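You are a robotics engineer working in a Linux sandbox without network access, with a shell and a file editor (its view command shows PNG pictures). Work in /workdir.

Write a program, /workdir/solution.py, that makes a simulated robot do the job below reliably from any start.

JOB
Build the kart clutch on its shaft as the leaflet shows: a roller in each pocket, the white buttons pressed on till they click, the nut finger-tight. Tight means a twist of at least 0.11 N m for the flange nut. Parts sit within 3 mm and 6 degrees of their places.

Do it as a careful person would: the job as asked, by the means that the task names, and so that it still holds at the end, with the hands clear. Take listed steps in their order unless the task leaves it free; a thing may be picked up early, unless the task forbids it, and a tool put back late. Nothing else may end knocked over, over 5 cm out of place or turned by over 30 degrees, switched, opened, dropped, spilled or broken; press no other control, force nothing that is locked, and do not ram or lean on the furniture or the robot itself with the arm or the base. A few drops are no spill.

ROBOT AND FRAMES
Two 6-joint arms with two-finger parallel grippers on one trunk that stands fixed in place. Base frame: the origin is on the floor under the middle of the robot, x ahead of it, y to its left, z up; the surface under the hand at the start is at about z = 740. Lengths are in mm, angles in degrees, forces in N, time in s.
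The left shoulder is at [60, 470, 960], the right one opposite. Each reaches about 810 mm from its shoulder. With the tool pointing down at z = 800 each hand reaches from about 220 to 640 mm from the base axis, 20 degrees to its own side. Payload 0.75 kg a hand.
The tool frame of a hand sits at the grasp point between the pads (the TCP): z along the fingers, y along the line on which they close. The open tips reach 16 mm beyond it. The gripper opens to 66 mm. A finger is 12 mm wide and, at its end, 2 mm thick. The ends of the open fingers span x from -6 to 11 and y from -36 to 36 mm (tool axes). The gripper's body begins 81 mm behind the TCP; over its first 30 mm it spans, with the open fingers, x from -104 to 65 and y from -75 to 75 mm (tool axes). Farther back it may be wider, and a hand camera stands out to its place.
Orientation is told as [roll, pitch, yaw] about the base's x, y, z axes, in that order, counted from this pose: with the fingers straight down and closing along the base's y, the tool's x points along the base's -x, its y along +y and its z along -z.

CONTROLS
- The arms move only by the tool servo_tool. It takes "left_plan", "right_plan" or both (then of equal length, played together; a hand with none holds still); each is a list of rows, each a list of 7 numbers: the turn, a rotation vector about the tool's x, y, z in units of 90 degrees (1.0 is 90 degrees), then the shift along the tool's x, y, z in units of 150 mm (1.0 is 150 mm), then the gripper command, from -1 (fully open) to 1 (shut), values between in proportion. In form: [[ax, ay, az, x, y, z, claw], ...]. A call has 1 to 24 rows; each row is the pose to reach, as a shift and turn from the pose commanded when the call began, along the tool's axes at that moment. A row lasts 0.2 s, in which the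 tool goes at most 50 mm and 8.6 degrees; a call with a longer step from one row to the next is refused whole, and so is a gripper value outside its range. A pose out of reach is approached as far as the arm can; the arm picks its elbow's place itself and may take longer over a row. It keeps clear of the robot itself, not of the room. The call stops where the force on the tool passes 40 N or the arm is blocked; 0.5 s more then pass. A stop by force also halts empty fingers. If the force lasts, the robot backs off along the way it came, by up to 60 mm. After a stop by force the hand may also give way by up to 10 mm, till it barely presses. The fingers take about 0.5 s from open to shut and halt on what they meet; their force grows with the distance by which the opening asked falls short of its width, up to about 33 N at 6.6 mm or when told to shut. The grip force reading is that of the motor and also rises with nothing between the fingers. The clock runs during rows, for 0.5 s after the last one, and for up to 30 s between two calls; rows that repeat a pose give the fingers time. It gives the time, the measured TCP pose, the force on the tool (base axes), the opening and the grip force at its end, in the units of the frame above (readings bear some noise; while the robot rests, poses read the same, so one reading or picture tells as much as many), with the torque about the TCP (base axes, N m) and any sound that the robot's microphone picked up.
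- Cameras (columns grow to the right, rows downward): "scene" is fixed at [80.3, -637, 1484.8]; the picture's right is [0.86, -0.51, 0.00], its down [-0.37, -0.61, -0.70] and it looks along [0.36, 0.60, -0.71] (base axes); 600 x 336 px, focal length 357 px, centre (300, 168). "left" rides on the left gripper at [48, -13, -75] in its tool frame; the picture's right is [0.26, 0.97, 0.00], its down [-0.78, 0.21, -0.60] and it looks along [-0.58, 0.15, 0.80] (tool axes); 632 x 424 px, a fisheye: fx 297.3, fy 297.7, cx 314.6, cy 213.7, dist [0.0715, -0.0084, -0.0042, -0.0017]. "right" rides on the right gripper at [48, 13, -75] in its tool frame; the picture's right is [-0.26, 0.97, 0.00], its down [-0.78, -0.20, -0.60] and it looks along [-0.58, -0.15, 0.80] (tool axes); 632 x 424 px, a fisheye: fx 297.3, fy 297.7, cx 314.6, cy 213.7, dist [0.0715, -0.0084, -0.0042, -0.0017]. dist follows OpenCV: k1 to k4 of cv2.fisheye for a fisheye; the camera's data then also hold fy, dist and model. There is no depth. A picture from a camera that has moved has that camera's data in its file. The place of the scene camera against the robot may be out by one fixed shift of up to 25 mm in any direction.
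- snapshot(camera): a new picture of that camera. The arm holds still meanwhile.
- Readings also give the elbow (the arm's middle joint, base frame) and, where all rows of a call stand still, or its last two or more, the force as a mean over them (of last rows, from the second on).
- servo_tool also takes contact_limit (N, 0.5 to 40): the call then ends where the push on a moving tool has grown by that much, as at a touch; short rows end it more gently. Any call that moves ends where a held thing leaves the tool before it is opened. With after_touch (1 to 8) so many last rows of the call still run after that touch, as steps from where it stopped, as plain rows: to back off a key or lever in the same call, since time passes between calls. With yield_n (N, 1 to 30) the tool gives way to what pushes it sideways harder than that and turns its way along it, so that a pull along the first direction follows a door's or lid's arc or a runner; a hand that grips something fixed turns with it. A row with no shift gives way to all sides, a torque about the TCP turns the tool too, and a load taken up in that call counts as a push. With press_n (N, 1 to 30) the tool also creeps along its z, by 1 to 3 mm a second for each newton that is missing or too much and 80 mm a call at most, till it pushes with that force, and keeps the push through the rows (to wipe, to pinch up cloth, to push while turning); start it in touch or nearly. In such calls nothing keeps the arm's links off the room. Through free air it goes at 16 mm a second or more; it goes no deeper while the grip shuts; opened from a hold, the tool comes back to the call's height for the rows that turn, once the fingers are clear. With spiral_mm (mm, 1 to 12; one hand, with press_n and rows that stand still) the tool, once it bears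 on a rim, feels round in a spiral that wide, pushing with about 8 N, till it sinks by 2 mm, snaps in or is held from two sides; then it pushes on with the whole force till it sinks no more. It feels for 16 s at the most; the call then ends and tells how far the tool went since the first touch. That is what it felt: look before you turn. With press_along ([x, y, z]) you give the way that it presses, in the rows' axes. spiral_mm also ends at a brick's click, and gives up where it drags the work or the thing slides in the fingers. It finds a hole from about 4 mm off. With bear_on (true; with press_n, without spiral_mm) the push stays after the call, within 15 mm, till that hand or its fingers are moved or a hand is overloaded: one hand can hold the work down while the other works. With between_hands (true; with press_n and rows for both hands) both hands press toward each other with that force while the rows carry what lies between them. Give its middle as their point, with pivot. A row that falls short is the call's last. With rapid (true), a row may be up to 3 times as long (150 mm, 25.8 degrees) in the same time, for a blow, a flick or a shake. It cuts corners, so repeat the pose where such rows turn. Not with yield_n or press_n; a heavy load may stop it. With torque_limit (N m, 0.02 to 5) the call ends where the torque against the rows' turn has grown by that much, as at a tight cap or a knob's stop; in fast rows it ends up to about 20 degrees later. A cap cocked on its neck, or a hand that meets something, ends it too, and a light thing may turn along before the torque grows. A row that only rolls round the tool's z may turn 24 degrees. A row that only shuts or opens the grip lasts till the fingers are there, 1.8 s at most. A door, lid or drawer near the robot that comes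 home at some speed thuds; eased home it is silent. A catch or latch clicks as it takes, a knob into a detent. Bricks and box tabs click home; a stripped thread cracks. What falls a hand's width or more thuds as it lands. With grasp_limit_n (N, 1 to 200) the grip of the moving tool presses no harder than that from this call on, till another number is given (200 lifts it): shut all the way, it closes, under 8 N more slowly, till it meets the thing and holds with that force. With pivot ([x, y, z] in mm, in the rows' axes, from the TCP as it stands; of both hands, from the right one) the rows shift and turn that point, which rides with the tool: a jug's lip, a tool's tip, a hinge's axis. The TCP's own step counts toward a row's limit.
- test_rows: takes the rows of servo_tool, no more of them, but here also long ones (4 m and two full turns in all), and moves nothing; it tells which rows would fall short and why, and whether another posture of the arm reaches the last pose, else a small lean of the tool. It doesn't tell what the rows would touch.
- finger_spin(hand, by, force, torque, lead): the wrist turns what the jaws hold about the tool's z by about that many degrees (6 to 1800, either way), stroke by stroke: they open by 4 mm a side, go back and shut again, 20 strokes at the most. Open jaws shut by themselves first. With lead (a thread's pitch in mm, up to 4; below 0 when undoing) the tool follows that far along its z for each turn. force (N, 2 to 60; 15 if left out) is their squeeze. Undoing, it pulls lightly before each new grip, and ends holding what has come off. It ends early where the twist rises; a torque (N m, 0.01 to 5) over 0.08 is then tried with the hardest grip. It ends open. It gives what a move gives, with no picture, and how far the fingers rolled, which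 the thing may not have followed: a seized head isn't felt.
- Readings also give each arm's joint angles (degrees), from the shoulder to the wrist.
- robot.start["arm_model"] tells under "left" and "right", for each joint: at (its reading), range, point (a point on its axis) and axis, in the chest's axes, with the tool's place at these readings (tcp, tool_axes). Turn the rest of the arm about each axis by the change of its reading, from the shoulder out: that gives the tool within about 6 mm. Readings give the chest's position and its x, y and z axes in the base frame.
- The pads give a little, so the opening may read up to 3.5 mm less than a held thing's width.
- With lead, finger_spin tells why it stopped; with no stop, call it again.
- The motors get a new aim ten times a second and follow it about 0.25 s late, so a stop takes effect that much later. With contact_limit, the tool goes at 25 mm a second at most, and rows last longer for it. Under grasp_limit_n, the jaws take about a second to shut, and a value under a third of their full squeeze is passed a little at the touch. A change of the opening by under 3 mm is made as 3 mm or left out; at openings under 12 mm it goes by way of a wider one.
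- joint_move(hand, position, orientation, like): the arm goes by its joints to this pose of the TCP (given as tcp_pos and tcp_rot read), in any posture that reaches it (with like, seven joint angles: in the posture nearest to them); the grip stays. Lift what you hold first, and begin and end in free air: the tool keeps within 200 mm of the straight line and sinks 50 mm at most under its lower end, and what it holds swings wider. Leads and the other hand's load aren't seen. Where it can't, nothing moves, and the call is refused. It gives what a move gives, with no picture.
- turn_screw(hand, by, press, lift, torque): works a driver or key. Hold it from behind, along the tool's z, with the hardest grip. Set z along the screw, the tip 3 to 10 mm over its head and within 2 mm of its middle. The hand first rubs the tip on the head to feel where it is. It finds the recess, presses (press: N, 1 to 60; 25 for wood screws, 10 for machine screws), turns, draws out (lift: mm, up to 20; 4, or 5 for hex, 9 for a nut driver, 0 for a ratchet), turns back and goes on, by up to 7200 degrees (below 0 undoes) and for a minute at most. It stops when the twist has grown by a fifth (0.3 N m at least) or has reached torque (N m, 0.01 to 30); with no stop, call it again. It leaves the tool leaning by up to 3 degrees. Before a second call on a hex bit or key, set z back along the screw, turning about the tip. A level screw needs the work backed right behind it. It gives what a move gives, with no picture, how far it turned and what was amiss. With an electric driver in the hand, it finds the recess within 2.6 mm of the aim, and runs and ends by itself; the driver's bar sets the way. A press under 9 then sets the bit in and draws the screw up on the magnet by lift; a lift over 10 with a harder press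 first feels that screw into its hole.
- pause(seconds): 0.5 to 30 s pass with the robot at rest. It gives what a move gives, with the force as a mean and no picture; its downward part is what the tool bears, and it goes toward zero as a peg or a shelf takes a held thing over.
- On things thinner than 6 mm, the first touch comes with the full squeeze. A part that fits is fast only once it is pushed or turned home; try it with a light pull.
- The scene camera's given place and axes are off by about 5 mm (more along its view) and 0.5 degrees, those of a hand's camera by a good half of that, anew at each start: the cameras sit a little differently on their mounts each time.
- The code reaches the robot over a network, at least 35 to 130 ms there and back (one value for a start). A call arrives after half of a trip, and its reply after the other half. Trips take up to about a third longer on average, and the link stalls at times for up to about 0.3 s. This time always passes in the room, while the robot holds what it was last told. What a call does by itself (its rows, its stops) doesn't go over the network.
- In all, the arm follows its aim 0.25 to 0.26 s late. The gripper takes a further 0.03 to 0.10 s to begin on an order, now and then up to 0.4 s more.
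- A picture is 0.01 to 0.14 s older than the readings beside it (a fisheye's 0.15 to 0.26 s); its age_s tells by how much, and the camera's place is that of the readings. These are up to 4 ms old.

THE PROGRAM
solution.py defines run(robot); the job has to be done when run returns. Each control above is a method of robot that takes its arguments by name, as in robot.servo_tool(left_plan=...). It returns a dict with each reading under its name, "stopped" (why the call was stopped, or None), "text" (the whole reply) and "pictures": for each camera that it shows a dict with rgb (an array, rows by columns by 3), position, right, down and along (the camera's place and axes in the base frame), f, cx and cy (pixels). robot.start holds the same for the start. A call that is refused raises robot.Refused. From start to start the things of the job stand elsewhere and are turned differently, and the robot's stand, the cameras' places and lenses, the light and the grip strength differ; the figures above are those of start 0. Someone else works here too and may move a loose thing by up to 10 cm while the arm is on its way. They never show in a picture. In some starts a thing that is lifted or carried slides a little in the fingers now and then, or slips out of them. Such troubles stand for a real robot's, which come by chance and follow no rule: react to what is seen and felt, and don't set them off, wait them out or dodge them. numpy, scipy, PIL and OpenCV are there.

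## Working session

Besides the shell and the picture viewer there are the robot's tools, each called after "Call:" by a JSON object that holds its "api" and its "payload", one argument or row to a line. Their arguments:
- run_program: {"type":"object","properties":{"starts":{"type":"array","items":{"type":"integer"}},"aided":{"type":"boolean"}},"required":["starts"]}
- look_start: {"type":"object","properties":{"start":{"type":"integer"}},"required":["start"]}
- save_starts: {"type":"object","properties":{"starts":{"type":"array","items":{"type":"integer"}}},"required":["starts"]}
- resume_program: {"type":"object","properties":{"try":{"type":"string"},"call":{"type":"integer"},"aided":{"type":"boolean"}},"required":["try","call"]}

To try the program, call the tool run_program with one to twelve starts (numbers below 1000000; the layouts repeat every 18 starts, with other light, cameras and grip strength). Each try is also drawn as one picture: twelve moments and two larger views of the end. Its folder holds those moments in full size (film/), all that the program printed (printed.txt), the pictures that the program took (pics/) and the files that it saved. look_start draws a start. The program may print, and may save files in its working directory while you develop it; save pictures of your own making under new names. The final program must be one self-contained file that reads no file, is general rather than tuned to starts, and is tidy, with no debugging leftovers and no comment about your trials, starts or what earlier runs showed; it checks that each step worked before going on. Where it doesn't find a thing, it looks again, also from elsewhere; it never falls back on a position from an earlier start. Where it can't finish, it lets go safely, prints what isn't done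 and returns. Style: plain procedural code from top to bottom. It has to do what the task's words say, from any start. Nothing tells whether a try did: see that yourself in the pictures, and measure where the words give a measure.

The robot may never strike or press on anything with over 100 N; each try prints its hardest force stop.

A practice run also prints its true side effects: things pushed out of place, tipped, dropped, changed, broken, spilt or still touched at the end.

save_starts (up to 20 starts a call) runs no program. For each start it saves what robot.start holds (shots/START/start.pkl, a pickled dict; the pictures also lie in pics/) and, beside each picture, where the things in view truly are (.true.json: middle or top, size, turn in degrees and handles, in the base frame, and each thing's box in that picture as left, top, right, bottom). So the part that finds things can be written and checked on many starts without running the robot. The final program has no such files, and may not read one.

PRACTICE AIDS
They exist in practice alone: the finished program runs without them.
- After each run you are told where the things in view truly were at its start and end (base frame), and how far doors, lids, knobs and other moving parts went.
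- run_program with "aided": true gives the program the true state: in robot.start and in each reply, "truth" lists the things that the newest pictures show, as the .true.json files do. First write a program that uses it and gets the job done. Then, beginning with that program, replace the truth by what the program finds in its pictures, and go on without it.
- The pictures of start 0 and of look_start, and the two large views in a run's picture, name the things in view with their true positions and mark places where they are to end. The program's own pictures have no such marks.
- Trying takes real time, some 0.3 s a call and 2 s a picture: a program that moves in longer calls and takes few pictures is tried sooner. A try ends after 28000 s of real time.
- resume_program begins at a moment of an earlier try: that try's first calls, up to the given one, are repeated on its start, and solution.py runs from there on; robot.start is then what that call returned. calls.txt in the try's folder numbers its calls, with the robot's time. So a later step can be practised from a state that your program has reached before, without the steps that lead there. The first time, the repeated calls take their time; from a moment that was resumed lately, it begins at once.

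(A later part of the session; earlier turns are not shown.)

```bash
cd /workdir; cat src/10_geometry.py src/20_camera.py src/25_hand.py src/30_calibration.py
```

```text
import cv2
import numpy as np
from scipy.spatial.transform import Rotation

# ---------------------------------------------------------------- geometry

HANDS = ('left', 'right')
OTHER = {'left': 'right', 'right': 'left'}
UP = np.array([0.0, 0.0, 1.0])
TOOL_DOWN = np.diag([-1.0, 1.0, -1.0])
TABLE = 740.0


def rot(vector):
    """Rotation matrix of a rotation vector in degrees."""
    return cv2.Rodrigues(np.radians(np.asarray(vector, float)))[0]


def rotvec(matrix):
    return Rotation.from_matrix(matrix).as_rotvec(degrees=True)


def rot_x(angle):
    return rot([angle, 0, 0])


def rot_y(angle):
    return rot([0, angle, 0])


def rot_z(angle):
    return rot([0, 0, angle])


def wrap(angle, period=360.0):
    return (angle + period / 2) % period - period / 2


def unit(vector):
    return vector / np.maximum(np.linalg.norm(vector, axis=-1, keepdims=True), 1e-9)


def heading(angle):
    """Level unit vector at an azimuth in degrees."""
    return np.array([np.cos(np.radians(angle)), np.sin(np.radians(angle)), 0.0])


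def azimuth(vector):
    return np.degrees(np.arctan2(vector[1], vector[0]))


def gap(a, b):
    """Level distance between two points."""
    return np.hypot(a[0] - b[0], a[1] - b[1])


def at_height(point, z):
    return np.array([point[0], point[1], z], float)


def tool_turn(facing, lean):
    """Tool axes with the camera looking toward `facing` and the fingers leaning that way."""
    return rot_z(facing) @ rot_y(-lean) @ TOOL_DOWN


# ---------------------------------------------------------------- kinematics
# Joint vectors: base turn, shoulder, elbow, forearm roll, wrist pitch, tool roll.

SHOULDER = {'left': np.array([60.0, 470.0, 959.6]), 'right': np.array([60.0, -470.0, 959.6])}
UPPER_ARM = np.array([60.0, 0.0, 300.0])
FOREARM, HAND_LENGTH = 300.0, 199.4
MIRROR = np.array([-1, 1, 1, -1, 1, -1])
LOAD = {'left': 0.0, 'right': 0.0}


def chain(hand, q):
    """Tool position and axes, and each joint's axis and pivot."""
    base = rot_z(q[0])
    upper = base @ rot_y(q[1])
    fore = upper @ rot_y(q[2])
    rolled = fore @ rot_z(q[3])
    pitched = rolled @ rot_y(q[4])
    tool = pitched @ rot_z(q[5])
    shoulder = SHOULDER[hand]
    elbow = shoulder + upper @ UPPER_ARM
    wrist = elbow + FOREARM * fore[:, 2]
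    axes = np.array([base[:, 2], upper[:, 1], fore[:, 1], rolled[:, 2], pitched[:, 1], tool[:, 2]])
    pivots = np.array([shoulder, shoulder, elbow, wrist, wrist, wrist])
    return wrist + HAND_LENGTH * tool[:, 2], tool, axes, pivots


def forward(hand, q):
    return chain(hand, q)[:2]


def jacobian(hand, q):
    """Tool shift (mm) and turn (degrees) for each degree of each joint."""
    tip, _, axes, pivots = chain(hand, q)
    return np.vstack([np.radians(np.cross(axes, tip - pivots).T), axes.T])


def inverse(hand, positions, turns):
    """Elbow-up joint angles for one or many tool poses; beyond the arm's length the elbow is straight."""
    wrist = positions - HAND_LENGTH * turns[..., 2] - SHOULDER[hand]
    upper, crank = np.linalg.norm(UPPER_ARM), np.arctan2(UPPER_ARM[0], UPPER_ARM[2])
    reach = np.clip(np.linalg.norm(wrist, axis=-1), 60, upper + FOREARM - 0.01)
    lift = np.arccos((upper ** 2 + reach ** 2 - FOREARM ** 2) / (2 * upper * reach))
    q0 = np.arctan2(wrist[..., 1], wrist[..., 0])
    q1 = np.arctan2(np.hypot(wrist[..., 0], wrist[..., 1]), wrist[..., 2]) - lift - crank
    q2 = np.arccos((reach ** 2 - upper ** 2 - FOREARM ** 2) / (2 * upper * FOREARM)) + crank
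    rest = Rotation.from_euler('ZY', np.stack([q0, q1 + q2], -1)).inv().as_matrix() @ turns
    return np.degrees(np.stack([q0, q1, q2, np.arctan2(rest[..., 1, 2], rest[..., 0, 2]),
                                np.arccos(np.clip(rest[..., 2, 2], -1, 1)),
                                np.arctan2(rest[..., 2, 1], -rest[..., 2, 0])], -1))


def weight_torque(hand, q):
    """Rough torque of the arm's weight and its load about each joint, in N m."""
    tip, tool, axes, pivots = chain(hand, q)
    shoulder, elbow, wrist = pivots[1:4]
    places = np.array([(shoulder + elbow) / 2, (elbow + wrist) / 2, wrist, wrist + 90 * tool[:, 2],
                       tip + 10 * tool[:, 2]])
    masses = np.array([1.2, 1.0, 0.6, 0.7, LOAD[hand]])
    carried = np.arange(6)[:, None] <= np.array([1, 2, 4, 5, 5])
    levers = ((places - pivots[:, None]) * (masses * carried)[..., None]).sum(1)
    return (np.cross(levers, -0.0098 * UP) * axes).sum(1)


def read_joints(hand, reply):
    """Joint angles of a reply, sharpened with the finer tool and elbow readings."""
    listed = np.delete(reply[hand + '_joint angles'], 2) * (MIRROR if hand == 'left' else 1)
    turn = Rotation.from_euler('xyz', reply[hand + '_tcp_rot'], degrees=True).as_matrix() @ TOOL_DOWN
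    tip, tool, axes, pivots = chain(hand, listed)
    elbow = np.zeros((3, 6))
    elbow[:, :2] = np.radians(np.cross(axes[:2], pivots[2] - pivots[:2]).T)
    weights = np.repeat([10, 20, 2, 25], [3, 3, 3, 6])
    rows = np.vstack([jacobian(hand, listed), elbow, np.eye(6)])
    errors = np.r_[reply[hand + '_tcp_pos'] - tip, rotvec(turn @ tool.T),
                   reply[hand + '_elbow'] - pivots[2], np.zeros(6)]
    return listed + np.linalg.lstsq(rows * weights[:, None], errors * weights, rcond=None)[0]


# ---------------------------------------------------------------- true poses
# The readings come from the motors. The true pose is the read one corrected by
# joint offsets, sag under the arm's weight, and a shifted base and camera mount.

TERMS = {'offset': [1.0, 1.5, 1.5, 2.0, 2.0, 3.0], 'sag': [0.0, 0.05, 0.1, 0.2, 0.2, 0.0],
         'base_shift': [3.0] * 3, 'base_turn': [0.4] * 3, 'mount_shift': [3.0] * 3, 'mount_turn': [0.3] * 3}
ARM = {hand: {term: np.zeros(len(spread)) for term, spread in TERMS.items()} for hand in HANDS}


def true_tool(hand, q):
    """True tool position and axes at these joint readings."""
    arm = ARM[hand]
    tip, tool = forward(hand, q + arm['offset'] + arm['sag'] * weight_torque(hand, q))
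    base = rot(arm['base_turn'])
    return SHOULDER[hand] + arm['base_shift'] + base @ (tip - SHOULDER[hand]), base @ tool


def rough_joints(hand, positions, turns):
    """Joint readings for one or many true tool poses, leaving out the sag."""
    arm = ARM[hand]
    base = rot(arm['base_turn'])
    positions = SHOULDER[hand] + (positions - SHOULDER[hand] - arm['base_shift']) @ base
    return inverse(hand, positions, base.T @ turns) - arm['offset']


def joints_for(hand, position, turn):
    """Joint readings at which the tool truly has this pose."""
    q = rough_joints(hand, position, turn)
    return q - ARM[hand]['sag'] * weight_torque(hand, q)


def mount(hand):
    """The camera's place and axes in the tool frame."""
    arm = ARM[hand]
    place, axes = arm['lens']['mount']
    return place + arm['mount_shift'], rot(arm['mount_turn']) @ axes


def locate(view):
    """Give a picture its true tool and camera pose."""
    tip, tool = true_tool(view['hand'], view['q'])
    place, axes = mount(view['hand'])
    view.update(tip=tip, tool=tool, eye=tip + tool @ place, axes=tool @ axes)
    return view


# ---------------------------------------------------------------- pictures

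def learn_lens(hand, reply):
    picture = reply['pictures'][hand]
    tool = Rotation.from_euler('xyz', reply[hand + '_tcp_rot'], degrees=True).as_matrix() @ TOOL_DOWN
    axes = np.array([picture['right'], picture['down'], picture['along']]).T
    ARM[hand]['lens'] = {
        'focal': np.array([picture['f'], picture.get('fy', picture['f'])]),
        'centre': np.array([picture['cx'], picture['cy']]),
        'dist': np.array(picture['dist']) if 'dist' in picture else None,
        'mount': (tool.T @ (np.array(picture['position']) - reply[hand + '_tcp_pos']),
                  Rotation.from_matrix(tool.T @ axes).as_matrix())}


def to_pixels(hand, local):
    """Pixels of points given in the camera's axes."""
    lens = ARM[hand]['lens']
    side = np.maximum(np.hypot(local[..., 0], local[..., 1]), 1e-9)
    angle = np.arctan2(side, local[..., 2])
    if lens['dist'] is None:
        radius = np.tan(np.minimum(angle, 1.5))
    else:
        angle = np.minimum(angle, 1.4)
        radius = angle * np.polyval(np.r_[lens['dist'][::-1], 1], angle ** 2)
    return lens['centre'] + lens['focal'] * local[..., :2] * (radius / side)[..., None]


def project(view, points):
    return to_pixels(view['hand'], (points - view['eye']) @ view['axes'])


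def sample(image, pixels, interpolation=cv2.INTER_LINEAR):
    """Values of an image at an array of pixel positions; zero outside."""
    grid = np.ascontiguousarray(pixels.reshape(-1, pixels.shape[-2], 2), np.float32)
    values = cv2.remap(image, grid, None, interpolation)
    return values.reshape(pixels.shape[:-1] + image.shape[2:])


def blur(image, sigma):
    return cv2.GaussianBlur(image, (0, 0), sigma)


def disc(radius):
    return cv2.getStructuringElement(cv2.MORPH_ELLIPSE, (2 * int(radius) + 1,) * 2)


def level_grid(low, high, z, step=1.0):
    """Points of a level rectangle; rows run along x, columns along y."""
    x, y = np.meshgrid(np.arange(low[0], high[0], step), np.arange(low[1], high[1], step), indexing='ij')
    return np.dstack([x, y, np.full_like(x, z)])


def top_view(view, grid, flattest=0.5):
    """The picture resampled on a level grid, and where that is of use."""
    pixels = project(view, grid)
    steepness = (view['eye'][2] - grid[..., 2]) / np.linalg.norm(grid - view['eye'], axis=-1)
    seen = (sample(view['clear'], pixels, cv2.INTER_NEAREST) > 0) & (steepness > flattest)
    return sample(view['rgb'], pixels).astype(np.float32), seen


# ---------------------------------------------------------------- the hand's shape

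def lattice(xs, ys, zs):
    return np.array([[x, y, z] for x in xs for y in ys for z in zs], float)


FINGER_TIP = np.array([3.0, 0.6, 15.8])
HAND_BODY = np.vstack([lattice((-22, 0, 22), np.linspace(-75, 75, 8), (-76,)),
                       lattice((-22, 22), np.linspace(-75, 75, 8), (-102,)),
                       lattice((42, 63), (-22, 0, 22), (-72, -92)),
                       lattice((-108, -85, -62, -38), (-24, 0, 24), (-100, -135)),
                       lattice((-28, 28), (-26, 0, 26), (-125, -150, -175, -200))])


def finger_points(width, side):
    """Points on one finger, in the tool frame."""
    return np.array([[x, FINGER_TIP[1] + side * (width / 2 + y), FINGER_TIP[2] - depth]
                     for depth in (0, 4, 9, 15, 22, 30, 42, 56, 72, 90)
                     for x in np.linspace(-2 - 0.39 * min(depth, 58), 8 + 0.3 * min(depth, 62), 3)
                     for y in (0.14 * depth, 2 + 0.44 * min(depth, 60))])


def clear_of_fingers(view):
    """Mask of the pixels that show neither a finger nor the dark rim of the lens."""
    hand = view['hand']
    place, axes = mount(hand)
    hidden = np.zeros(view['rgb'].shape[:2], np.uint8)
    for side in (-1, 1):
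        pixels = to_pixels(hand, (finger_points(view['width'], side) - place) @ axes).reshape(-1, 6, 2)
        for near, far in zip(pixels, pixels[1:]):
            cv2.fillConvexPoly(hidden, cv2.convexHull(np.vstack([near, far]).round().astype(np.int32)), 1)
    hidden = cv2.dilate(hidden, disc(4))
    lens = ARM[hand]['lens']
    rows, columns = np.indices(hidden.shape)
    off_axis = np.hypot(columns - lens['centre'][0], rows - lens['centre'][1]) / lens['focal'][0]
    clear = ((hidden == 0) & (off_axis < 1.1)).astype(np.uint8)
    return cv2.copyMakeBorder(clear[3:-3, 3:-3], 3, 3, 3, 3, cv2.BORDER_CONSTANT)


# ---------------------------------------------------------------- self-calibration

BENCH_LOW, BENCH_HIGH, MAP_STEP = (150, -720), (790, 720), 2.0


def grain_marks(view):
    """Knots and specks of the bench top: places, rays in the camera's axes, descriptors."""
    low = np.maximum(view['eye'][:2] - 480, BENCH_LOW)
    grid = level_grid(low, np.minimum(view['eye'][:2] + 480, BENCH_HIGH), TABLE)
    top, seen = top_view(view, grid)
    logs = np.log(blur(top, 1.2) + 8)
    tint = logs - np.median(logs[seen], axis=0)
    light = tint.mean(2)
    wood = seen & (np.linalg.norm(tint - light[..., None], axis=2) < 0.17) & (light > -0.6)
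    wood = cv2.morphologyEx(wood.astype(np.uint8), cv2.MORPH_CLOSE, disc(4)) & seen
    grey, weight = np.log(top.mean(2) + 8), wood.astype(np.float32)
    detail = (grey - blur(grey * weight, 12) / (blur(weight, 12) + 1e-4)) * weight
    detail = np.clip(128 + 300 * blur(detail, 0.9), 0, 255).astype(np.uint8)
    sift = cv2.SIFT_create(nfeatures=1500, contrastThreshold=0.012, edgeThreshold=6)
    spots = {k.pt: cv2.KeyPoint(*k.pt, k.size, 0, k.response, k.octave)
             for k in sift.detect(detail, cv2.erode(wood, disc(6))) if k.size < 14}
    if len(spots) < 12:
        return None
    spots, descriptors = sift.compute(detail, list(spots.values()))
    places = np.array([grid[0, 0] + [k.pt[1] - 0.25, k.pt[0] - 0.25, 0] for k in spots])
    return places, unit((places - view['eye']) @ view['axes']), descriptors


def match_marks(a, b, radius, tolerance):
    """Rays of the marks that two pictures have in common."""
    apart = np.hypot(*(a[0][:, None, k] - b[0][None, :, k] for k in range(2)))
    unlike = (a[2] ** 2).sum(1)[:, None] + (b[2] ** 2).sum(1) - 2 * a[2] @ b[2].T + 1e8 * (apart > radius)
    nearest = unlike.argmin(1)
    best = np.partition(unlike, 1, axis=1)
    first = np.flatnonzero((best[:, 0] < 300 ** 2) & (best[:, 0] < 0.72 * best[:, 1])
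                           & (unlike.argmin(0)[nearest] == np.arange(len(nearest))))
    if len(first) < 12:
        return None
    warp, agreed = cv2.findHomography(a[0][first, :2], b[0][nearest[first], :2], cv2.RANSAC, tolerance)
    if warp is None or agreed.sum() < 12:
        return None
    first = first[agreed.ravel() > 0]
    return a[1][first], b[1][nearest[first]]


def adjust_terms(views, pairs):
    """Fit the correction terms so that matched rays meet on the bench; gives the misfit in mm."""
    slots = [(hand, term, k, spread) for hand in HANDS for term, spreads in TERMS.items()
             for k, spread in enumerate(spreads) if spread]
    spreads = np.array([slot[3] for slot in slots])
    owners = [np.concatenate([[pair[k]] * len(pair[2]) for pair in pairs]) for k in (0, 1)]
    rays = [np.concatenate([pair[k] for pair in pairs]) for k in (2, 3)]

    def misfit(values):
        for (hand, term, k, _), value in zip(slots, values):
            ARM[hand][term][k] = value
        eyes = np.array([locate(view)['eye'] for view in views])
        axes = np.array([view['axes'] for view in views])
        hits, ranges = [], 0
        for owner, ray in zip(owners, rays):
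            way = np.einsum('nij,nj->ni', axes[owner], ray)
            length = (TABLE - eyes[owner, 2]) / way[:, 2]
            hits.append(eyes[owner, :2] + way[:, :2] * length[:, None])
            ranges = ranges + length
        return ((hits[0] - hits[1]) * (700 / ranges)[:, None]).ravel()

    values = np.array([ARM[hand][term][k] for hand, term, k, _ in slots])
    for softness in (8, 3, 1.5, 0.7, 0.7):
        errors = misfit(values)
        slopes = np.array([misfit(values + 0.01 * step) - errors for step in np.eye(len(slots))]).T / 0.01
        weighted = slopes.T * (0.5 / (1 + (errors / softness) ** 2))
        values -= np.linalg.solve(weighted @ slopes + np.diag(spreads ** -2.0),
                                  weighted @ errors + values / spreads ** 2)
    return np.median(np.abs(misfit(values)))


def calibrate(views):
    """Find the arms' correction terms from the survey; tells whether that worked."""
    for radius, tolerance in ((90, 3.0), (7, 1.3)):
        marks = [grain_marks(locate(view)) for view in views]
        pairs = []
        for i, a in enumerate(marks):
            for j, b in enumerate(marks[:i]):
                common = match_marks(a, b, radius, tolerance) if a and b else None
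                if common:
                    pairs.append((i, j) + common)
        if len(pairs) < len(views):
            return False
        misfit = adjust_terms(views, pairs)
    tied = [views[k]['hand'] for k in {k for pair in pairs for k in pair[:2]}]
    print('calibration: %d marks, misfit %.2f mm' % (sum(len(pair[2]) for pair in pairs), misfit))
    return misfit < 0.7 and all(tied.count(hand) >= 6 for hand in HANDS)
```

```bash
cd /workdir; cat src/40_edges.py src/50_motion.py
```

```text
# ---------------------------------------------------------------- shapes of the parts
# An outline is an array of short 3D strokes: [..., n, (point, direction), xyz].

def circle(radius, z, centre=(0, 0)):
    angles = np.linspace(0, 2 * np.pi, int(12 + 1.5 * radius), endpoint=False)
    out = np.c_[np.cos(angles), np.sin(angles), 0 * angles]
    return np.stack([radius * out + [centre[0], centre[1], z], np.cross(UP, out)], 1)


def segment(a, b):
    a, b = np.array(a, float), np.array(b, float)
    count = int(np.clip(np.linalg.norm(b - a) / 2, 2, 14))
    points = a + np.outer((np.arange(count) + 0.5) / count, b - a)
    return np.stack([points, np.tile(unit(b - a), (count, 1))], 1)


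def repeated(strokes, angles):
    return np.vstack([np.vstack(strokes) @ rot_z(angle).T for angle in angles])


POST_RADIUS, POCKET_RADIUS = 41.6, 34.2
POSTS, POCKETS = (30, 150, 270), range(0, 360, 60)

# A part's own z is its axis. Cones are (radius, z, radius, z) of an outer face; rims are
# (radius, z, side it is seen from); marks are further strokes on the upper side.
SHAPES = {
    'collar': {'cones': [(8.5, 31, 8.5, 60), (22, 16.5, 22, 28.5)], 'rims': [(21.5, 29.3, 1)]},
    'spacer': {'cones': [(15.9, 0.8, 15.9, 9.2)], 'rims': [(15.8, 9.4, 1), (9.1, 9.7, 1)]},
    'fixed sheave': {'cones': [(52, 0, 52, 2), (12, 20, 12, 58)], 'rims': [(52, 2, 1), (11.7, 58, 1), (9, 58, 1)]},
    'idler': {'cones': [(16.9, 0.8, 16.9, 13.2)], 'rims': [(16.8, 13.4, 1), (12.9, 13.6, 1)]},
    'sliding sheave': {
        'cones': [], 'rims': [(52, 21.5, 1), (49, 21.5, 1), (16.5, 32, 1), (12.9, 32, 1)],
        'marks': np.vstack([repeated([segment((24, y, 22), (47, y, 22)) for y in (-10.4, -8.65, 8.65, 10.4)], POCKETS),
                            repeated([circle(4.75, 23.5, (POST_RADIUS, 0)), circle(2.4, 33.5, (POST_RADIUS, 0))],
                                     POSTS)])},
    'roller': {'cones': [(9, -6.5, 9, 6.5)], 'rims': [(9, 6.5, 1), (9, -6.5, -1), (5.5, 6.5, 1), (5.5, -6.5, -1)]},
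    'button': {'cones': [(6.5, -10.2, 6.5, -1.3), (6.5, -1.3, 6.5, 8), (6.5, 8, 4.5, 10.5)],
               'rims': [(4.5, 10.5, 1), (6.2, -10.5, -1), (2.8, -9.5, -1)]},
    'ramp plate': {
        'cones': [], 'rims': [(49.7, 4, 1), (14.7, 16, 1), (9.3, 16, 1)],
        'marks': repeated([segment((34, -7.5, 4), (34, 7.5, 4)), segment((34, 7.5, 4), (49, 7.5, 4)),
                           segment((34, -7.5, 4), (49, -7.5, 4))], POSTS)},
    'washer': {'cones': [(15.9, 0.6, 15.9, 4.4)], 'rims': [(15.8, 4.5, 1), (6.6, 4.7, 1)]},
    'nut': {'cones': [(12.5, 0, 12.5, 2)], 'rims': [(12.5, 2, 1), (6, 14, 1), (12.5, 0, -1), (6, 0, -1)],
            'marks': repeated([segment((9, -5.2, 14), (9, 5.2, 14))], POCKETS)}}


def outline_of(kind, eye):
    """The strokes of a part that show from an eye given in the part's own axes."""
    shape, level = SHAPES[kind], unit(at_height(eye, 0))
    strokes = [circle(radius, z) for radius, z, side in shape['rims'] if (eye[2] - z) * side > 0]
    if 'marks' in shape and eye[2] > 20:
        strokes.append(shape['marks'])
    for low_radius, low, high_radius, high in shape['cones']:
        aside = np.degrees(np.arccos(min(low_radius / np.hypot(eye[0], eye[1]), 1)))
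        for side in (-1, 1):
            out = rot_z(side * aside) @ level
            strokes.append(segment(low_radius * out + low * UP, high_radius * out + high * UP))
        for radius, z, far in ((low_radius, low, eye[2] > low), (high_radius, high, eye[2] < high)):
            ring = circle(radius, z)
            if far:
                strokes.append(ring[ring[:, 0] @ level > radius * np.cos(np.radians(aside))])
    return np.vstack(strokes)


# ---------------------------------------------------------------- fitting outlines to pictures

def posed(outline, positions, turns):
    """An outline at several poses."""
    strokes = np.einsum('nij,skj->nski', turns, outline, optimize=True)
    strokes[:, :, 0] += positions[:, None]
    return strokes


def edge_field(view, points, sigma, tinted):
    """Colour gradient products of a picture round some points, and that patch's corner; `tinted` ignores shadows."""
    pixels, size = project(view, points).reshape(-1, 2), np.array(view['clear'].shape[::-1])
    low = np.clip(pixels.min(0) - 20, 0, size - 20).astype(int)
    high = np.clip(pixels.max(0) + 20, low + 20, size).astype(int)
    patch = np.s_[low[1]:high[1], low[0]:high[0]]
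    image = blur(np.sqrt(view['rgb'][patch].astype(np.float32) + 4), sigma)
    if tinted:
        wood = unit(np.sqrt(wood_colour(view) + 4)).astype(np.float32)
        image = 1.6 * (image - 0.92 * (image @ wood)[..., None] * wood)
    dx, dy = (cv2.Sobel(image, cv2.CV_32F, k, 1 - k, scale=sigma / 8) for k in (1, 0))
    return np.dstack([(a * b).sum(2) for a, b in ((dx, dx), (dx, dy), (dy, dy))] + [view['clear'][patch]]), low


def edge_support(view, outline, positions, turns, sigma, tinted):
    """For each pose, how clearly the picture has edges along an outline, and how many strokes are in view."""
    field, corner = edge_field(view, posed(outline[::7], positions[:200], turns[:200])[:, :, 0], sigma, tinted)
    sums = []
    for batch in np.array_split(np.arange(len(positions)), 1 + len(positions) * len(outline) // 40000):
        strokes = posed(outline, positions[batch], turns[batch])
        pixels = project(view, strokes[:, :, 0])
        along = unit(project(view, strokes[:, :, 0] + 0.2 * strokes[:, :, 1]) - pixels)
        xx, xy, yy, shown = np.moveaxis(sample(field, pixels - corner), -1, 0)
        across = xx * along[..., 1] ** 2 - 2 * xy * along[..., 0] * along[..., 1] + yy * along[..., 0] ** 2
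        strength = np.maximum(across, 0) / np.sqrt(xx + yy + 1e-6) * (across / (xx + yy + 1e-6))
        sums.append(np.sum([shown * strength / (strength + 0.5), shown], -1))
    return np.hstack(sums)


def fit_pose(views, kind, position, turn, shifts, twists=(), stiffness=0.0, tinted=False):
    """Search the pose at which a part's outline lies best on the pictures' edges.

    `shifts` and `twists` are the vectors (mm, degrees) by which it may be off; `tinted` asks for its hue too.
    Gives the position, the turn and the mean support of the strokes in view.
    """
    moves = np.array([np.r_[v, 0, 0, 0] for v in shifts] + [np.r_[0, 0, 0, v] for v in twists]).reshape(-1, 6)
    outlines = [outline_of(kind, (view['eye'] - position) @ turn) for view in views]

    def poses(amounts):
        steps = amounts @ moves
        return position + steps[:, :3], Rotation.from_rotvec(steps[:, 3:], degrees=True).as_matrix() @ turn

    def support(amounts, sigma):
        positions, turns = poses(amounts)
        sums = sum(edge_support(view, outline, positions, turns, sigma, tinted)
                   for view, outline in zip(views, outlines))
        hue = np.max([likeness(view, kind, positions, turns) for view in views], axis=0) if tinted else 1
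        return hue * sums[0] / np.maximum(sums[1], max(20, 0.9 * sums[1].mean()))

    chance = np.random.default_rng(0)
    amounts = chance.uniform(-1, 1, (600 * len(moves), len(moves)))
    for sigma in (2.4, 2.4, 1.5, 1.5, 0.9, 0.9, 0.9, 0.9):
        scores = support(amounts, sigma) - stiffness * (amounts ** 2).sum(1)
        best = amounts[np.argsort(-scores)[:4 + 3 * len(moves)]]
        scatter = chance.normal(size=(40 * len(moves), len(best))) @ (best - best[0]) * (1.3 / np.sqrt(len(best)))
        scatter += chance.normal(size=scatter.shape) * 0.008 * sigma
        amounts = np.vstack([best, np.clip(best[0] + scatter, -1, 1)])
    positions, turns = poses(best[:1])
    return positions[0], turns[0], support(best[:1], 0.9)[0]


# ---------------------------------------------------------------- moving the arms
# Each joint rests short of its aim by a bias, a sag and a friction band. These are
# learnt from the readings and added to the aims.

JOINT_LOW = np.array([-150, -60, 20, -160, 16, -168])
JOINT_HIGH = np.array([150, 69, 160, 160, 122, 168])
LAG_START = np.array([[0, 0, 0.28], [0, -0.11, 0.55], [0, -0.08, 0.5],
                      [0, -0.5, 0.17], [0, -0.6, 0.17], [0, 0, 0.4]])
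GIVE = np.array([0.25, 0.25, 0.18, 1.15, 1.4, 1.15])  # degrees for each N m
HELD = {'left': None, 'right': None}
HEARD = []


def take_readings(reply):
    for hand in HANDS:
        ARM[hand].update(q=read_joints(hand, reply), listed=reply[hand + '_joint angles'], width=reply[hand + '_width'],
                         force=np.array(reply.get(hand + '_mean force', reply[hand + '_contact_force'])))
    HEARD.append(str(reply.get('heard', '')))
    return reply


def pose(hand):
    return true_tool(hand, ARM[hand]['q'])


def bearing(hand):
    """How hard the hand presses down on something, in N."""
    return ARM[hand]['force'][2] + 9.8 * LOAD[hand]


def strain(q):
    """How near joint vectors come to the joints' ends; infinite beyond them."""
    margins = np.minimum(q - JOINT_LOW, JOINT_HIGH - q) / [30, 15, 35, 30, 20, 30]
    return np.where(margins.min(-1) > 0, (np.maximum(1 - margins, 0) ** 2).sum(-1), np.inf)


def lag_terms(hand, q, ways):
    return np.c_[np.ones(6), weight_torque(hand, q), ways]


def aim_for(hand, q, ways=np.zeros(6)):
    """The aim that brings the joints to q when they arrive moving in the given ways."""
    return q + (ARM[hand]['lag'] * lag_terms(hand, q, ways)).sum(1)


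def learn_lag(hand, wanted, ways):
    """Kalman step on the lag of each joint that was meant to move."""
    arm = ARM[hand]
    for k, terms in enumerate(lag_terms(hand, wanted, ways)):
        if ways[k]:
            doubt = arm['doubt'][k] + np.diag([0.08, 0, 0.03]) ** 2
            gain = doubt @ terms / (terms @ doubt @ terms + 0.09 ** 2)
            arm['lag'][k] += gain * np.clip(wanted[k] - arm['q'][k], -0.6, 0.6)
            arm['doubt'][k] = doubt - np.outer(gain, terms @ doubt)


def reset_aim(robot, hand):
    """Give the arm an absolute aim where it stands, since a stop leaves its aim in doubt."""
    aim = aim_for(hand, ARM[hand]['q'])
    tip, tool = forward(hand, aim)
    angles = Rotation.from_matrix(tool @ TOOL_DOWN.T).as_euler('xyz', degrees=True)
    take_readings(robot.joint_move(hand=hand, position=tip.tolist(), orientation=angles.tolist(),
                                   like=list(ARM[hand]['listed'])))
    ARM[hand].update(aim=aim, astray=False)


def step_size(hand, a, b):
    """The step between two joint vectors as a share of the longest row."""
    (tip_a, tool_a), (tip_b, tool_b) = forward(hand, a), forward(hand, b)
    return max(np.linalg.norm(tip_b - tip_a) / 48, np.linalg.norm(rotvec(tool_a.T @ tool_b)) / 8.3)


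def play(robot, hand, aims, **options):
    """Send joint aims as rows; tells whether they all ran as asked."""
    arm = ARM[hand]
    aims = np.clip(aims, JOINT_LOW - 5, JOINT_HIGH + 0.8)
    rows = []
    for before, aim in zip([arm['aim']] + list(aims), aims):
        rows += list(np.linspace(before, aim, int(step_size(hand, before, aim) * 1.1) + 2)[1:])
    for batch in np.array_split(rows, -(-len(rows) // 24)):
        tip, tool = forward(hand, arm['aim'])
        plan = [[*rotvec(tool.T @ turn) / 90, *tool.T @ (place - tip) / 150, arm['claw']]
                for place, turn in (forward(hand, aim) for aim in batch)]
        reply = take_readings(robot.servo_tool(**{hand + '_plan': plan}, **options))
        arm['aim'] = batch[-1]
        if reply['stopped']:
            arm.update(aim=arm['q'], astray=True)
        short = 'out of reach' in reply['text']
        if short:
            reset_aim(robot, hand)
        if HELD[hand] and arm['width'] < 7:
            thing, HELD[hand], LOAD[hand] = HELD[hand], None, 0.0
            thing.update(position=pose(hand)[0], fitted=False, lost=True)
            raise RuntimeError('the %s slipped out of the fingers' % thing['kind'])
        if short or reply['stopped']:
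            return False
    return True


def follow(robot, hand, path, pace=0.7, free=True, **options):
    """Move smoothly through joint readings; `free` says that nothing should be touched on the way."""
    path = np.array([ARM[hand]['q']] + list(path))
    lengths = np.cumsum([0] + [step_size(hand, a, b) + np.abs(b - a).max() / 30 + 1e-6
                               for a, b in zip(path, path[1:])])
    ramp = np.arange(1.0, int(lengths[-1] / pace) + 5)
    speeds = np.minimum(1, np.minimum(ramp / 3, ramp[::-1] / 4))
    marks = lengths[-1] * np.cumsum(speeds) / speeds.sum()
    wanted = np.array([np.interp(marks, lengths, joint) for joint in path.T]).T
    steps = np.diff(wanted, axis=0, prepend=path[:1])
    ways = np.sign(steps) * (np.abs(steps) > 1e-4)
    aims = [aim_for(hand, q, way) for q, way in zip(wanted, ways)]
    done = play(robot, hand, aims + aims[-1:] * 5, **options)
    if free and not done:
        raise RuntimeError('the %s arm was held up on its way' % hand)
    if done and np.isfinite(strain(path[-1])):
        learn_lag(hand, path[-1], ways[-1] if free else ways[-1] * [0, -1 < bearing(hand) < 3, 0, 0, 0, 0])
    return done


def bear_down(robot, hand, point, q, force):
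    """Aim so that a point of the tool, resting at these joint readings, pushes straight down."""
    slopes = jacobian(hand, q + ARM[hand]['offset'])
    levers = np.degrees(slopes[2]) + np.cross(slopes[3:].T, true_tool(hand, q)[1] @ point)[:, 2]
    bends = -force * levers / 1000 * GIVE
    aim = aim_for(hand, q, np.clip(bends / 0.3, -1, 1)) + bends
    return play(robot, hand, np.linspace(ARM[hand]['aim'], aim, 4)[[1, 2, 3, 3, 3, 3]])


def rest(robot, hand, rows=2):
    """Let the joints sit in the middle of their friction."""
    return play(robot, hand, [aim_for(hand, ARM[hand]['q'])] * rows)


def nudged(hand, q, point, shift, twist=0.0, joints=(1, 3, 4, 5)):
    """Joint readings that shift a point of the tool and twist it about the vertical, by these joints."""
    joints, q = list(joints), q.copy()
    tip, start = true_tool(hand, q)
    goal = tip + start @ point + shift
    weights = np.array([1, 1, 1 if 1 in joints else 0.02, 1])
    for _ in range(3):
        tip, tool = true_tool(hand, q)
        slopes = jacobian(hand, q + ARM[hand]['offset'])
        slopes[:3] += np.radians(np.cross(slopes[3:].T, tool @ point).T)
        slopes = slopes[[0, 1, 2, 5]][:, joints] * weights[:, None]
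        error = np.r_[goal - tip - tool @ point, twist - rotvec(tool @ start.T)[2]] * weights
        q[joints] += np.linalg.solve(slopes.T @ slopes + 0.01 * np.eye(len(joints)), slopes.T @ error)
    return q


def set_grip(robot, hand, width):
    """Open the fingers to a width, or shut them with 0."""
    ARM[hand]['claw'] = float(np.clip(1 - width / 33, -1, 1))
    rest(robot, hand, 5)
    return ARM[hand]['width']


def wake_arms(robot):
    take_readings(robot.start)
    for hand in HANDS:
        learn_lens(hand, robot.start)
        spread = np.abs(LAG_START) * 0.25 + [0.1, 0, 0]
        ARM[hand].update(claw=-1.0, lag=LAG_START.copy(), doubt=np.array([np.diag(s ** 2) for s in spread]))
    for hand in HANDS:
        reset_aim(robot, hand)
```

```bash
cd /workdir; cat src/55_survey.py src/60_find.py
```

```text
# ---------------------------------------------------------------- looking round

SURVEY = np.array([[27, 41, 46, 21, 86, -109], [2, 23, 72, -21, 84, -89], [8, 28, 70, -17, 118, -12],
                   [0, 32, 60, 14, 118, 21], [18, 32, 62, 18, 117, 2], [35, 38, 47, 17, 77, 90],
                   [45, 32, 66, -10, 62, 40], [11, -7, 112, 17, 89, 7]], float)
PARKED = np.array([0.0, -10, 100, 0, 90, 0])


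def sided(hand, q):
    """The right arm's joint vector mirrored for the left."""
    return q * MIRROR if hand == 'left' else q


PARK = {hand: sided(hand, PARKED) for hand in HANDS}


def look(robot, hand):
    rest(robot, hand)
    picture = robot.snapshot(camera=hand)['pictures'][hand]
    view = locate({'hand': hand, 'q': ARM[hand]['q'], 'width': ARM[hand]['width'], 'rgb': picture['rgb']})
    view['clear'] = clear_of_fingers(view)
    return view


def survey(robot, swing=0):
    """Pictures of the whole bench from both hands, the arms swung by this angle."""
    views = []
    for hand in HANDS:
        ARM[hand]['claw'] = -1.0
        follow(robot, hand, [PARK[hand]])
    for hand in HANDS:
        for q in SURVEY + [swing, 0, 0, 0, 0, 0]:
            follow(robot, hand, [sided(hand, q)])
            views.append(look(robot, hand))
        follow(robot, hand, [PARK[hand]])
    return views


def masked(view, points):
    """The picture without what these points enclose."""
    hidden = np.zeros_like(view['clear'])
    cv2.fillConvexPoly(hidden, cv2.convexHull(project(view, points).round().astype(np.int32)), 1)
    return dict({key: view[key] for key in ('hand', 'rgb', 'eye', 'axes')},
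                clear=view['clear'] * (1 - cv2.dilate(hidden, disc(3))))


# ---------------------------------------------------------------- finding the parts
# A tint is a colour's lightness, redness and yellowness against the bench's wood.

LEVEL = np.eye(3)[:2]

# count, radius and height as it stands, lowest and highest tint, and the ring that has this tint
KINDS = {
    'ramp plate': (1, 50, 16, (-2, -2, -3), (2, -0.15, -0.6), (16, 46)),
    'sliding sheave': (1, 52, 34, (-1.2, -0.32, -0.62), (1, -0.05, -0.2), (14, 49)),
    'fixed sheave': (1, 52, 58, (-1.2, -0.2, 0.12), (1, 0.13, 2), (14, 49)),
    'roller': (6, 9, 13, (-2, -3, -0.45), (1, -0.28, 2), (0, 7)),
    'idler': (1, 17, 14, (-2, 0.13, 0.05), (1, 2, 2), (12, 17)),
    'spacer': (1, 16, 10, (-3, -0.3, -0.7), (-0.3, 0.04, -0.05), (9, 15.5)),
    'washer': (1, 16, 5, (-0.35, -0.3, -0.62), (1, 0, -0.14), (7.5, 15)),
    'nut': (1, 12.5, 14, (-2, -0.15, 0.14), (1, 0.15, 2), (5, 12)),
    'button': (3, 6.5, 21, (-0.05, -0.3, -0.62), (1, 0, -0.13), (0, 7))}
ROLLING = ('roller', 'button')
ROBOT_FRONT = 175
JIG_TINT, JIG_SIZE, JIG_HEIGHT = ((-1.3, 0.0, -0.6), (0.1, 0.5, -0.08)), np.array([128, 148]), 16
THINGS = []
WORK = {'mistaken': [], 'rests': [], 'failed': []}


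def wood_colour(view):
    """The wood's colour in a picture, judged by its hue in this camera's other pictures."""
    if 'wood' not in view:
        top, seen = top_view(view, level_grid((200, -600), (680, 560), TABLE, 4.0), 0.3)
        colours = top[seen] if seen.sum() > 100 else view['rgb'][view['clear'] > 0].astype(np.float32)
        known = ARM[view['hand']].get('wood', np.median(colours, axis=0))
        tints = tint_of(colours, known)
        alike = (np.abs(tints) < [0.6, 0.08, 0.14]).all(1)
        view['wood'] = np.median(colours[alike], axis=0) if alike.sum() > 100 else known
    return view['wood']


def tint_of(colours, wood):
    logs = np.log(colours + 10) - np.log(wood + 10)
    return logs @ np.array([[2, 2, 2], [6, -6, 0], [3, 3, -6]], np.float32).T / 6


def tint_map(views, grid):
    """Median tint of a level grid over several pictures, and where any of them shows it."""
    layers = np.full((len(views),) + grid.shape, np.nan, np.float32)
    for layer, view in zip(layers, views):
        top, seen = top_view(view, grid, 0.4)
        layer[seen] = tint_of(top[seen], wood_colour(view))
    layers.sort(axis=0)
    count = np.isfinite(layers[..., :1]).sum(0, keepdims=True)
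    tints = np.nan_to_num(sum(np.take_along_axis(layers, k, 0)[0] for k in ((count - 1) // 2, count // 2)) / 2)
    seen = count[0, ..., 0] > 0
    wood = ((np.abs(tints) < [0.45, 0.09, 0.18]).all(2) & seen).astype(np.float32)
    size = (int(130 / (grid[1, 0, 0] - grid[0, 0, 0])),) * 2
    drift = cv2.blur(tints * wood[..., None], size) / (cv2.blur(wood, size)[..., None] + 0.03)
    return (tints - drift) * seen[..., None], seen


def within(tints, low, high):
    """How surely each tint lies between two others (0 to 1)."""
    margin = np.minimum(tints - np.float32(low), np.float32(high) - tints) / np.float32([0.2, 0.07, 0.1])
    return np.clip(0.5 + margin.min(-1), 0, 1)


def blob_scores(tints, grid, kind):
    """How much each place of a map looks like the middle of such a part."""
    low, high, (inner, outer) = KINDS[kind][3:]
    step = grid[1, 0, 0] - grid[0, 0, 0]
    span = np.arange(-int((outer + 14) / step), int((outer + 14) / step) + 1) * step
    radii = np.hypot(span[:, None], span)
    body, around = (radii >= inner) & (radii <= outer), (radii > outer + 6) & (radii < outer + 14)
    return cv2.filter2D(within(tints, low, high), -1, (body / body.sum() - around / around.sum()).astype(np.float32))


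def lying(yaw):
    """Axes of a part that lies with its own axis pointing to this azimuth."""
    return rot_z(yaw) @ rot_y(90)


def is_lying(thing):
    return abs(thing['turn'][2, 2]) < 0.7


def nearest_views(views, point, count):
    """The pictures that show a point from nearest."""
    showing = [view for view in views if sample(view['clear'], project(view, point)[None, None])[0, 0]]
    return sorted(showing, key=lambda view: np.linalg.norm(view['eye'] - point))[:count]


def hole_depth(view, position, turn):
    """How much darker the middle of a button's nearer end is than the ring round it; None if no end shows."""
    facing = unit(view['eye'] - position) @ turn[:, 2]
    span = np.linspace(-2, 2, 9)
    spots = lattice(span, span, [10.5 * np.sign(facing)])[:, None] + np.vstack([circle(1, 0), circle(4.3, 0)])[:, 0]
    pixels = project(view, position + spots @ turn.T)
    if abs(facing) < 0.4 or sample(view['clear'], pixels, cv2.INTER_NEAREST).mean() < 0.7:
        return None
    grey = np.log(sample(view['rgb'].astype(np.float32), pixels).mean(2) + 10)
    return (np.sort(grey[:, 13:])[:, 2] - grey[:, :13].mean(1)).max()


def likeness(view, kind, positions, turns):
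    """How much of a part has the part's hue in a picture (0 to 1), at one or many poses."""
    _, radius, height, low, high, (inner, outer) = KINDS[kind]
    if kind in ROLLING:
        spots = np.tile(circle(3, radius * 0.8)[::2, 0], (4, 1))
        spots = spots + np.linspace(4 - height / 2, height / 2 - 4, 4).repeat(8)[:, None] * turns[..., None, :, 2]
    else:
        top = {'fixed sheave': 6, 'sliding sheave': 18, 'ramp plate': 4, 'nut': 8}.get(kind, height)
        spots = circle((inner + outer) / 2, top)[:, 0]
    pixels = project(view, positions[..., None, :] + spots)
    shown = sample(view['clear'], pixels, cv2.INTER_NEAREST)
    tints = tint_of(sample(view['rgb'], pixels).astype(np.float32), wood_colour(view))
    return (shown * within(tints, (-9,) + low[1:], (9,) + high[1:])).sum(-1) / np.maximum(shown.sum(-1), 4)


def postures(kind, place):
    """The poses in which a part may rest at a place."""
    floor = TABLE + JIG_HEIGHT * (np.abs(place - WORK['axis'])[:2] < JIG_SIZE / 2).all()
    if kind == 'roller':
        racked = any(gap(place, rest_place) < 15 for rest_place in WORK['rests'])
        return [(at_height(place, floor + z), lying(yaw)) for z in (9, 17)[racked:] for yaw in (0, 90)]
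    if kind == 'button':
        return [(at_height(place, floor + 6.5), lying(yaw)) for yaw in range(0, 360, 90)]
    return [(at_height(place, floor), np.eye(3))]


def twists_for(kind, turn, angle):
    """The turn about the vertical that a picture can tell for a part."""
    return [angle * UP] if abs(turn[2, 2]) < 0.7 or 'marks' in SHAPES[kind] else []


def size_up(views, kind, place):
    """Fit a part that was spotted near a place."""
    views = nearest_views(views, place, 4)
    reach = 14 if kind == 'sliding sheave' else 7
    fits = [fit_pose(views, kind, position, turn, reach * LEVEL, twists_for(kind, turn, 60), tinted=kind in ROLLING)
            for position, turn in postures(kind, place) if views]
    position, turn, support = max(fits, key=lambda fit: fit[2], default=(place, np.eye(3), 0))
    return {'kind': kind, 'position': position, 'turn': turn, 'support': support, 'fitted': False, 'lost': False}


def spot(views, tints, grid, free, kind, count):
    """The likeliest parts of a kind on the free places of a map."""
    scores = blob_scores(tints, grid, kind) * free
    found = []
    while len(found) < count + 2 and scores.max() > 0.22:
        place = grid.reshape(-1, 3)[scores.argmax()]
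        thing = size_up(views, kind, place)
        doubts = sum(gap(place, other) < 15 for other in WORK['mistaken'])
        thing['score'] = scores.max() * thing['support'] * 0.6 ** doubts
        dbg('   spot', kind, thing['position'], scores.max(), thing['support'])
        found.append(thing)
        scores[np.linalg.norm(grid - place, axis=2) < 2 * KINDS[kind][1] + 6] = 0
    return [thing for thing in sorted(found, key=lambda thing: -thing['score'])[:count] if thing['score'] > 0.24]


def outside(grid, things, margin=4):
    """Mask of the grid's places that none of these things covers."""
    free = np.ones(grid.shape[:2], bool)
    for thing in things:
        free &= np.linalg.norm(grid[..., :2] - thing['position'][:2], axis=2) > KINDS[thing['kind']][1] + margin
    return free


def find_jig(views, tints, grid):
    """Find the shaft, and mark the leaflet and what else stands behind the jig."""
    step = grid[1, 0, 0] - grid[0, 0, 0]
    scores = cv2.blur(within(tints, *JIG_TINT), tuple((JIG_SIZE[::-1] / step).astype(int).tolist()))
    place = at_height(grid.reshape(-1, 3)[scores.argmax()], TABLE)
    views = nearest_views(views, place + 30 * UP, 6)
    WORK['axis'], _, support = fit_pose(views, 'collar', place, np.eye(3), 14 * LEVEL)
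    paper = ((tints[..., 2] < -0.13) & (grid[..., 0] > place[0] + 80)).astype(np.uint8)
    _, labels, boxes, _ = cv2.connectedComponentsWithStats(cv2.morphologyEx(paper, cv2.MORPH_OPEN, disc(3 / step)))
    WORK['leaflet'] = np.zeros(grid.shape[:2], np.uint8)
    for label, (left, _, wide, _, _) in enumerate(boxes):
        if label and 200 < wide * step < 800 and left > 0:
            points = np.argwhere(labels == label)[:, ::-1]
            behind = np.c_[points[:, 0], np.full(len(points), len(grid))]
            cv2.fillConvexPoly(WORK['leaflet'], cv2.convexHull(np.vstack([points, behind])), 1)
    return scores.max() > 0.45 and support > 0.25


def find_bench(views):
    """Find the jig and the part of the bench on which things may lie; tells whether that worked."""
    for hand in HANDS:
        ARM[hand]['wood'] = np.median([wood_colour(view) for view in views if view['hand'] == hand], axis=0)
    grid = level_grid(BENCH_LOW, BENCH_HIGH, TABLE + 8, MAP_STEP)
    tints, seen = tint_map(views, grid)
    if not find_jig(views, tints, grid):
        return False
    wood = ((np.abs(tints) < [0.6, 0.1, 0.18]).all(2) & seen).astype(np.uint8)
    _, labels, boxes, _ = cv2.connectedComponentsWithStats(cv2.morphologyEx(wood, cv2.MORPH_OPEN, disc(6)))
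    left, _, wide, _, _ = boxes[1 + boxes[1:, 4].argmax()]
    WORK['free'] = (WORK['leaflet'] == 0) & (np.abs(grid - WORK['axis'])[..., :2] > JIG_SIZE / 2).any(2)
    WORK['free'][:, :left + 4] = WORK['free'][:, left + wide - 4:] = WORK['free'][grid[..., 0] <= ROBOT_FRONT] = False
    return True


def find_parts(views):
    """Add to THINGS those missing parts that the pictures show."""
    grid = level_grid(BENCH_LOW, BENCH_HIGH, TABLE + 8, MAP_STEP)
    tints, raised = (tint_map(views, grid + z * UP)[0] for z in (0, 12))
    for kind in KINDS:
        missing = KINDS[kind][0] - sum(thing['kind'] == kind for thing in THINGS)
        if missing > 0:
            THINGS.extend(spot(views, raised if kind == 'roller' else tints, grid,
                               WORK['free'] & outside(grid, THINGS), kind, missing))
    racked = [thing['position'] for thing in loose('roller') if abs(thing['position'][2] - TABLE - 17) < 1]
    WORK['rests'] += racked if len(racked) > 2 else []


def loose(kind):
    return [thing for thing in THINGS if thing['kind'] == kind and not thing['fitted'] and not thing['lost']]


def fitted(kind):
    return [thing for thing in THINGS if thing['kind'] == kind and thing['fitted']]
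```

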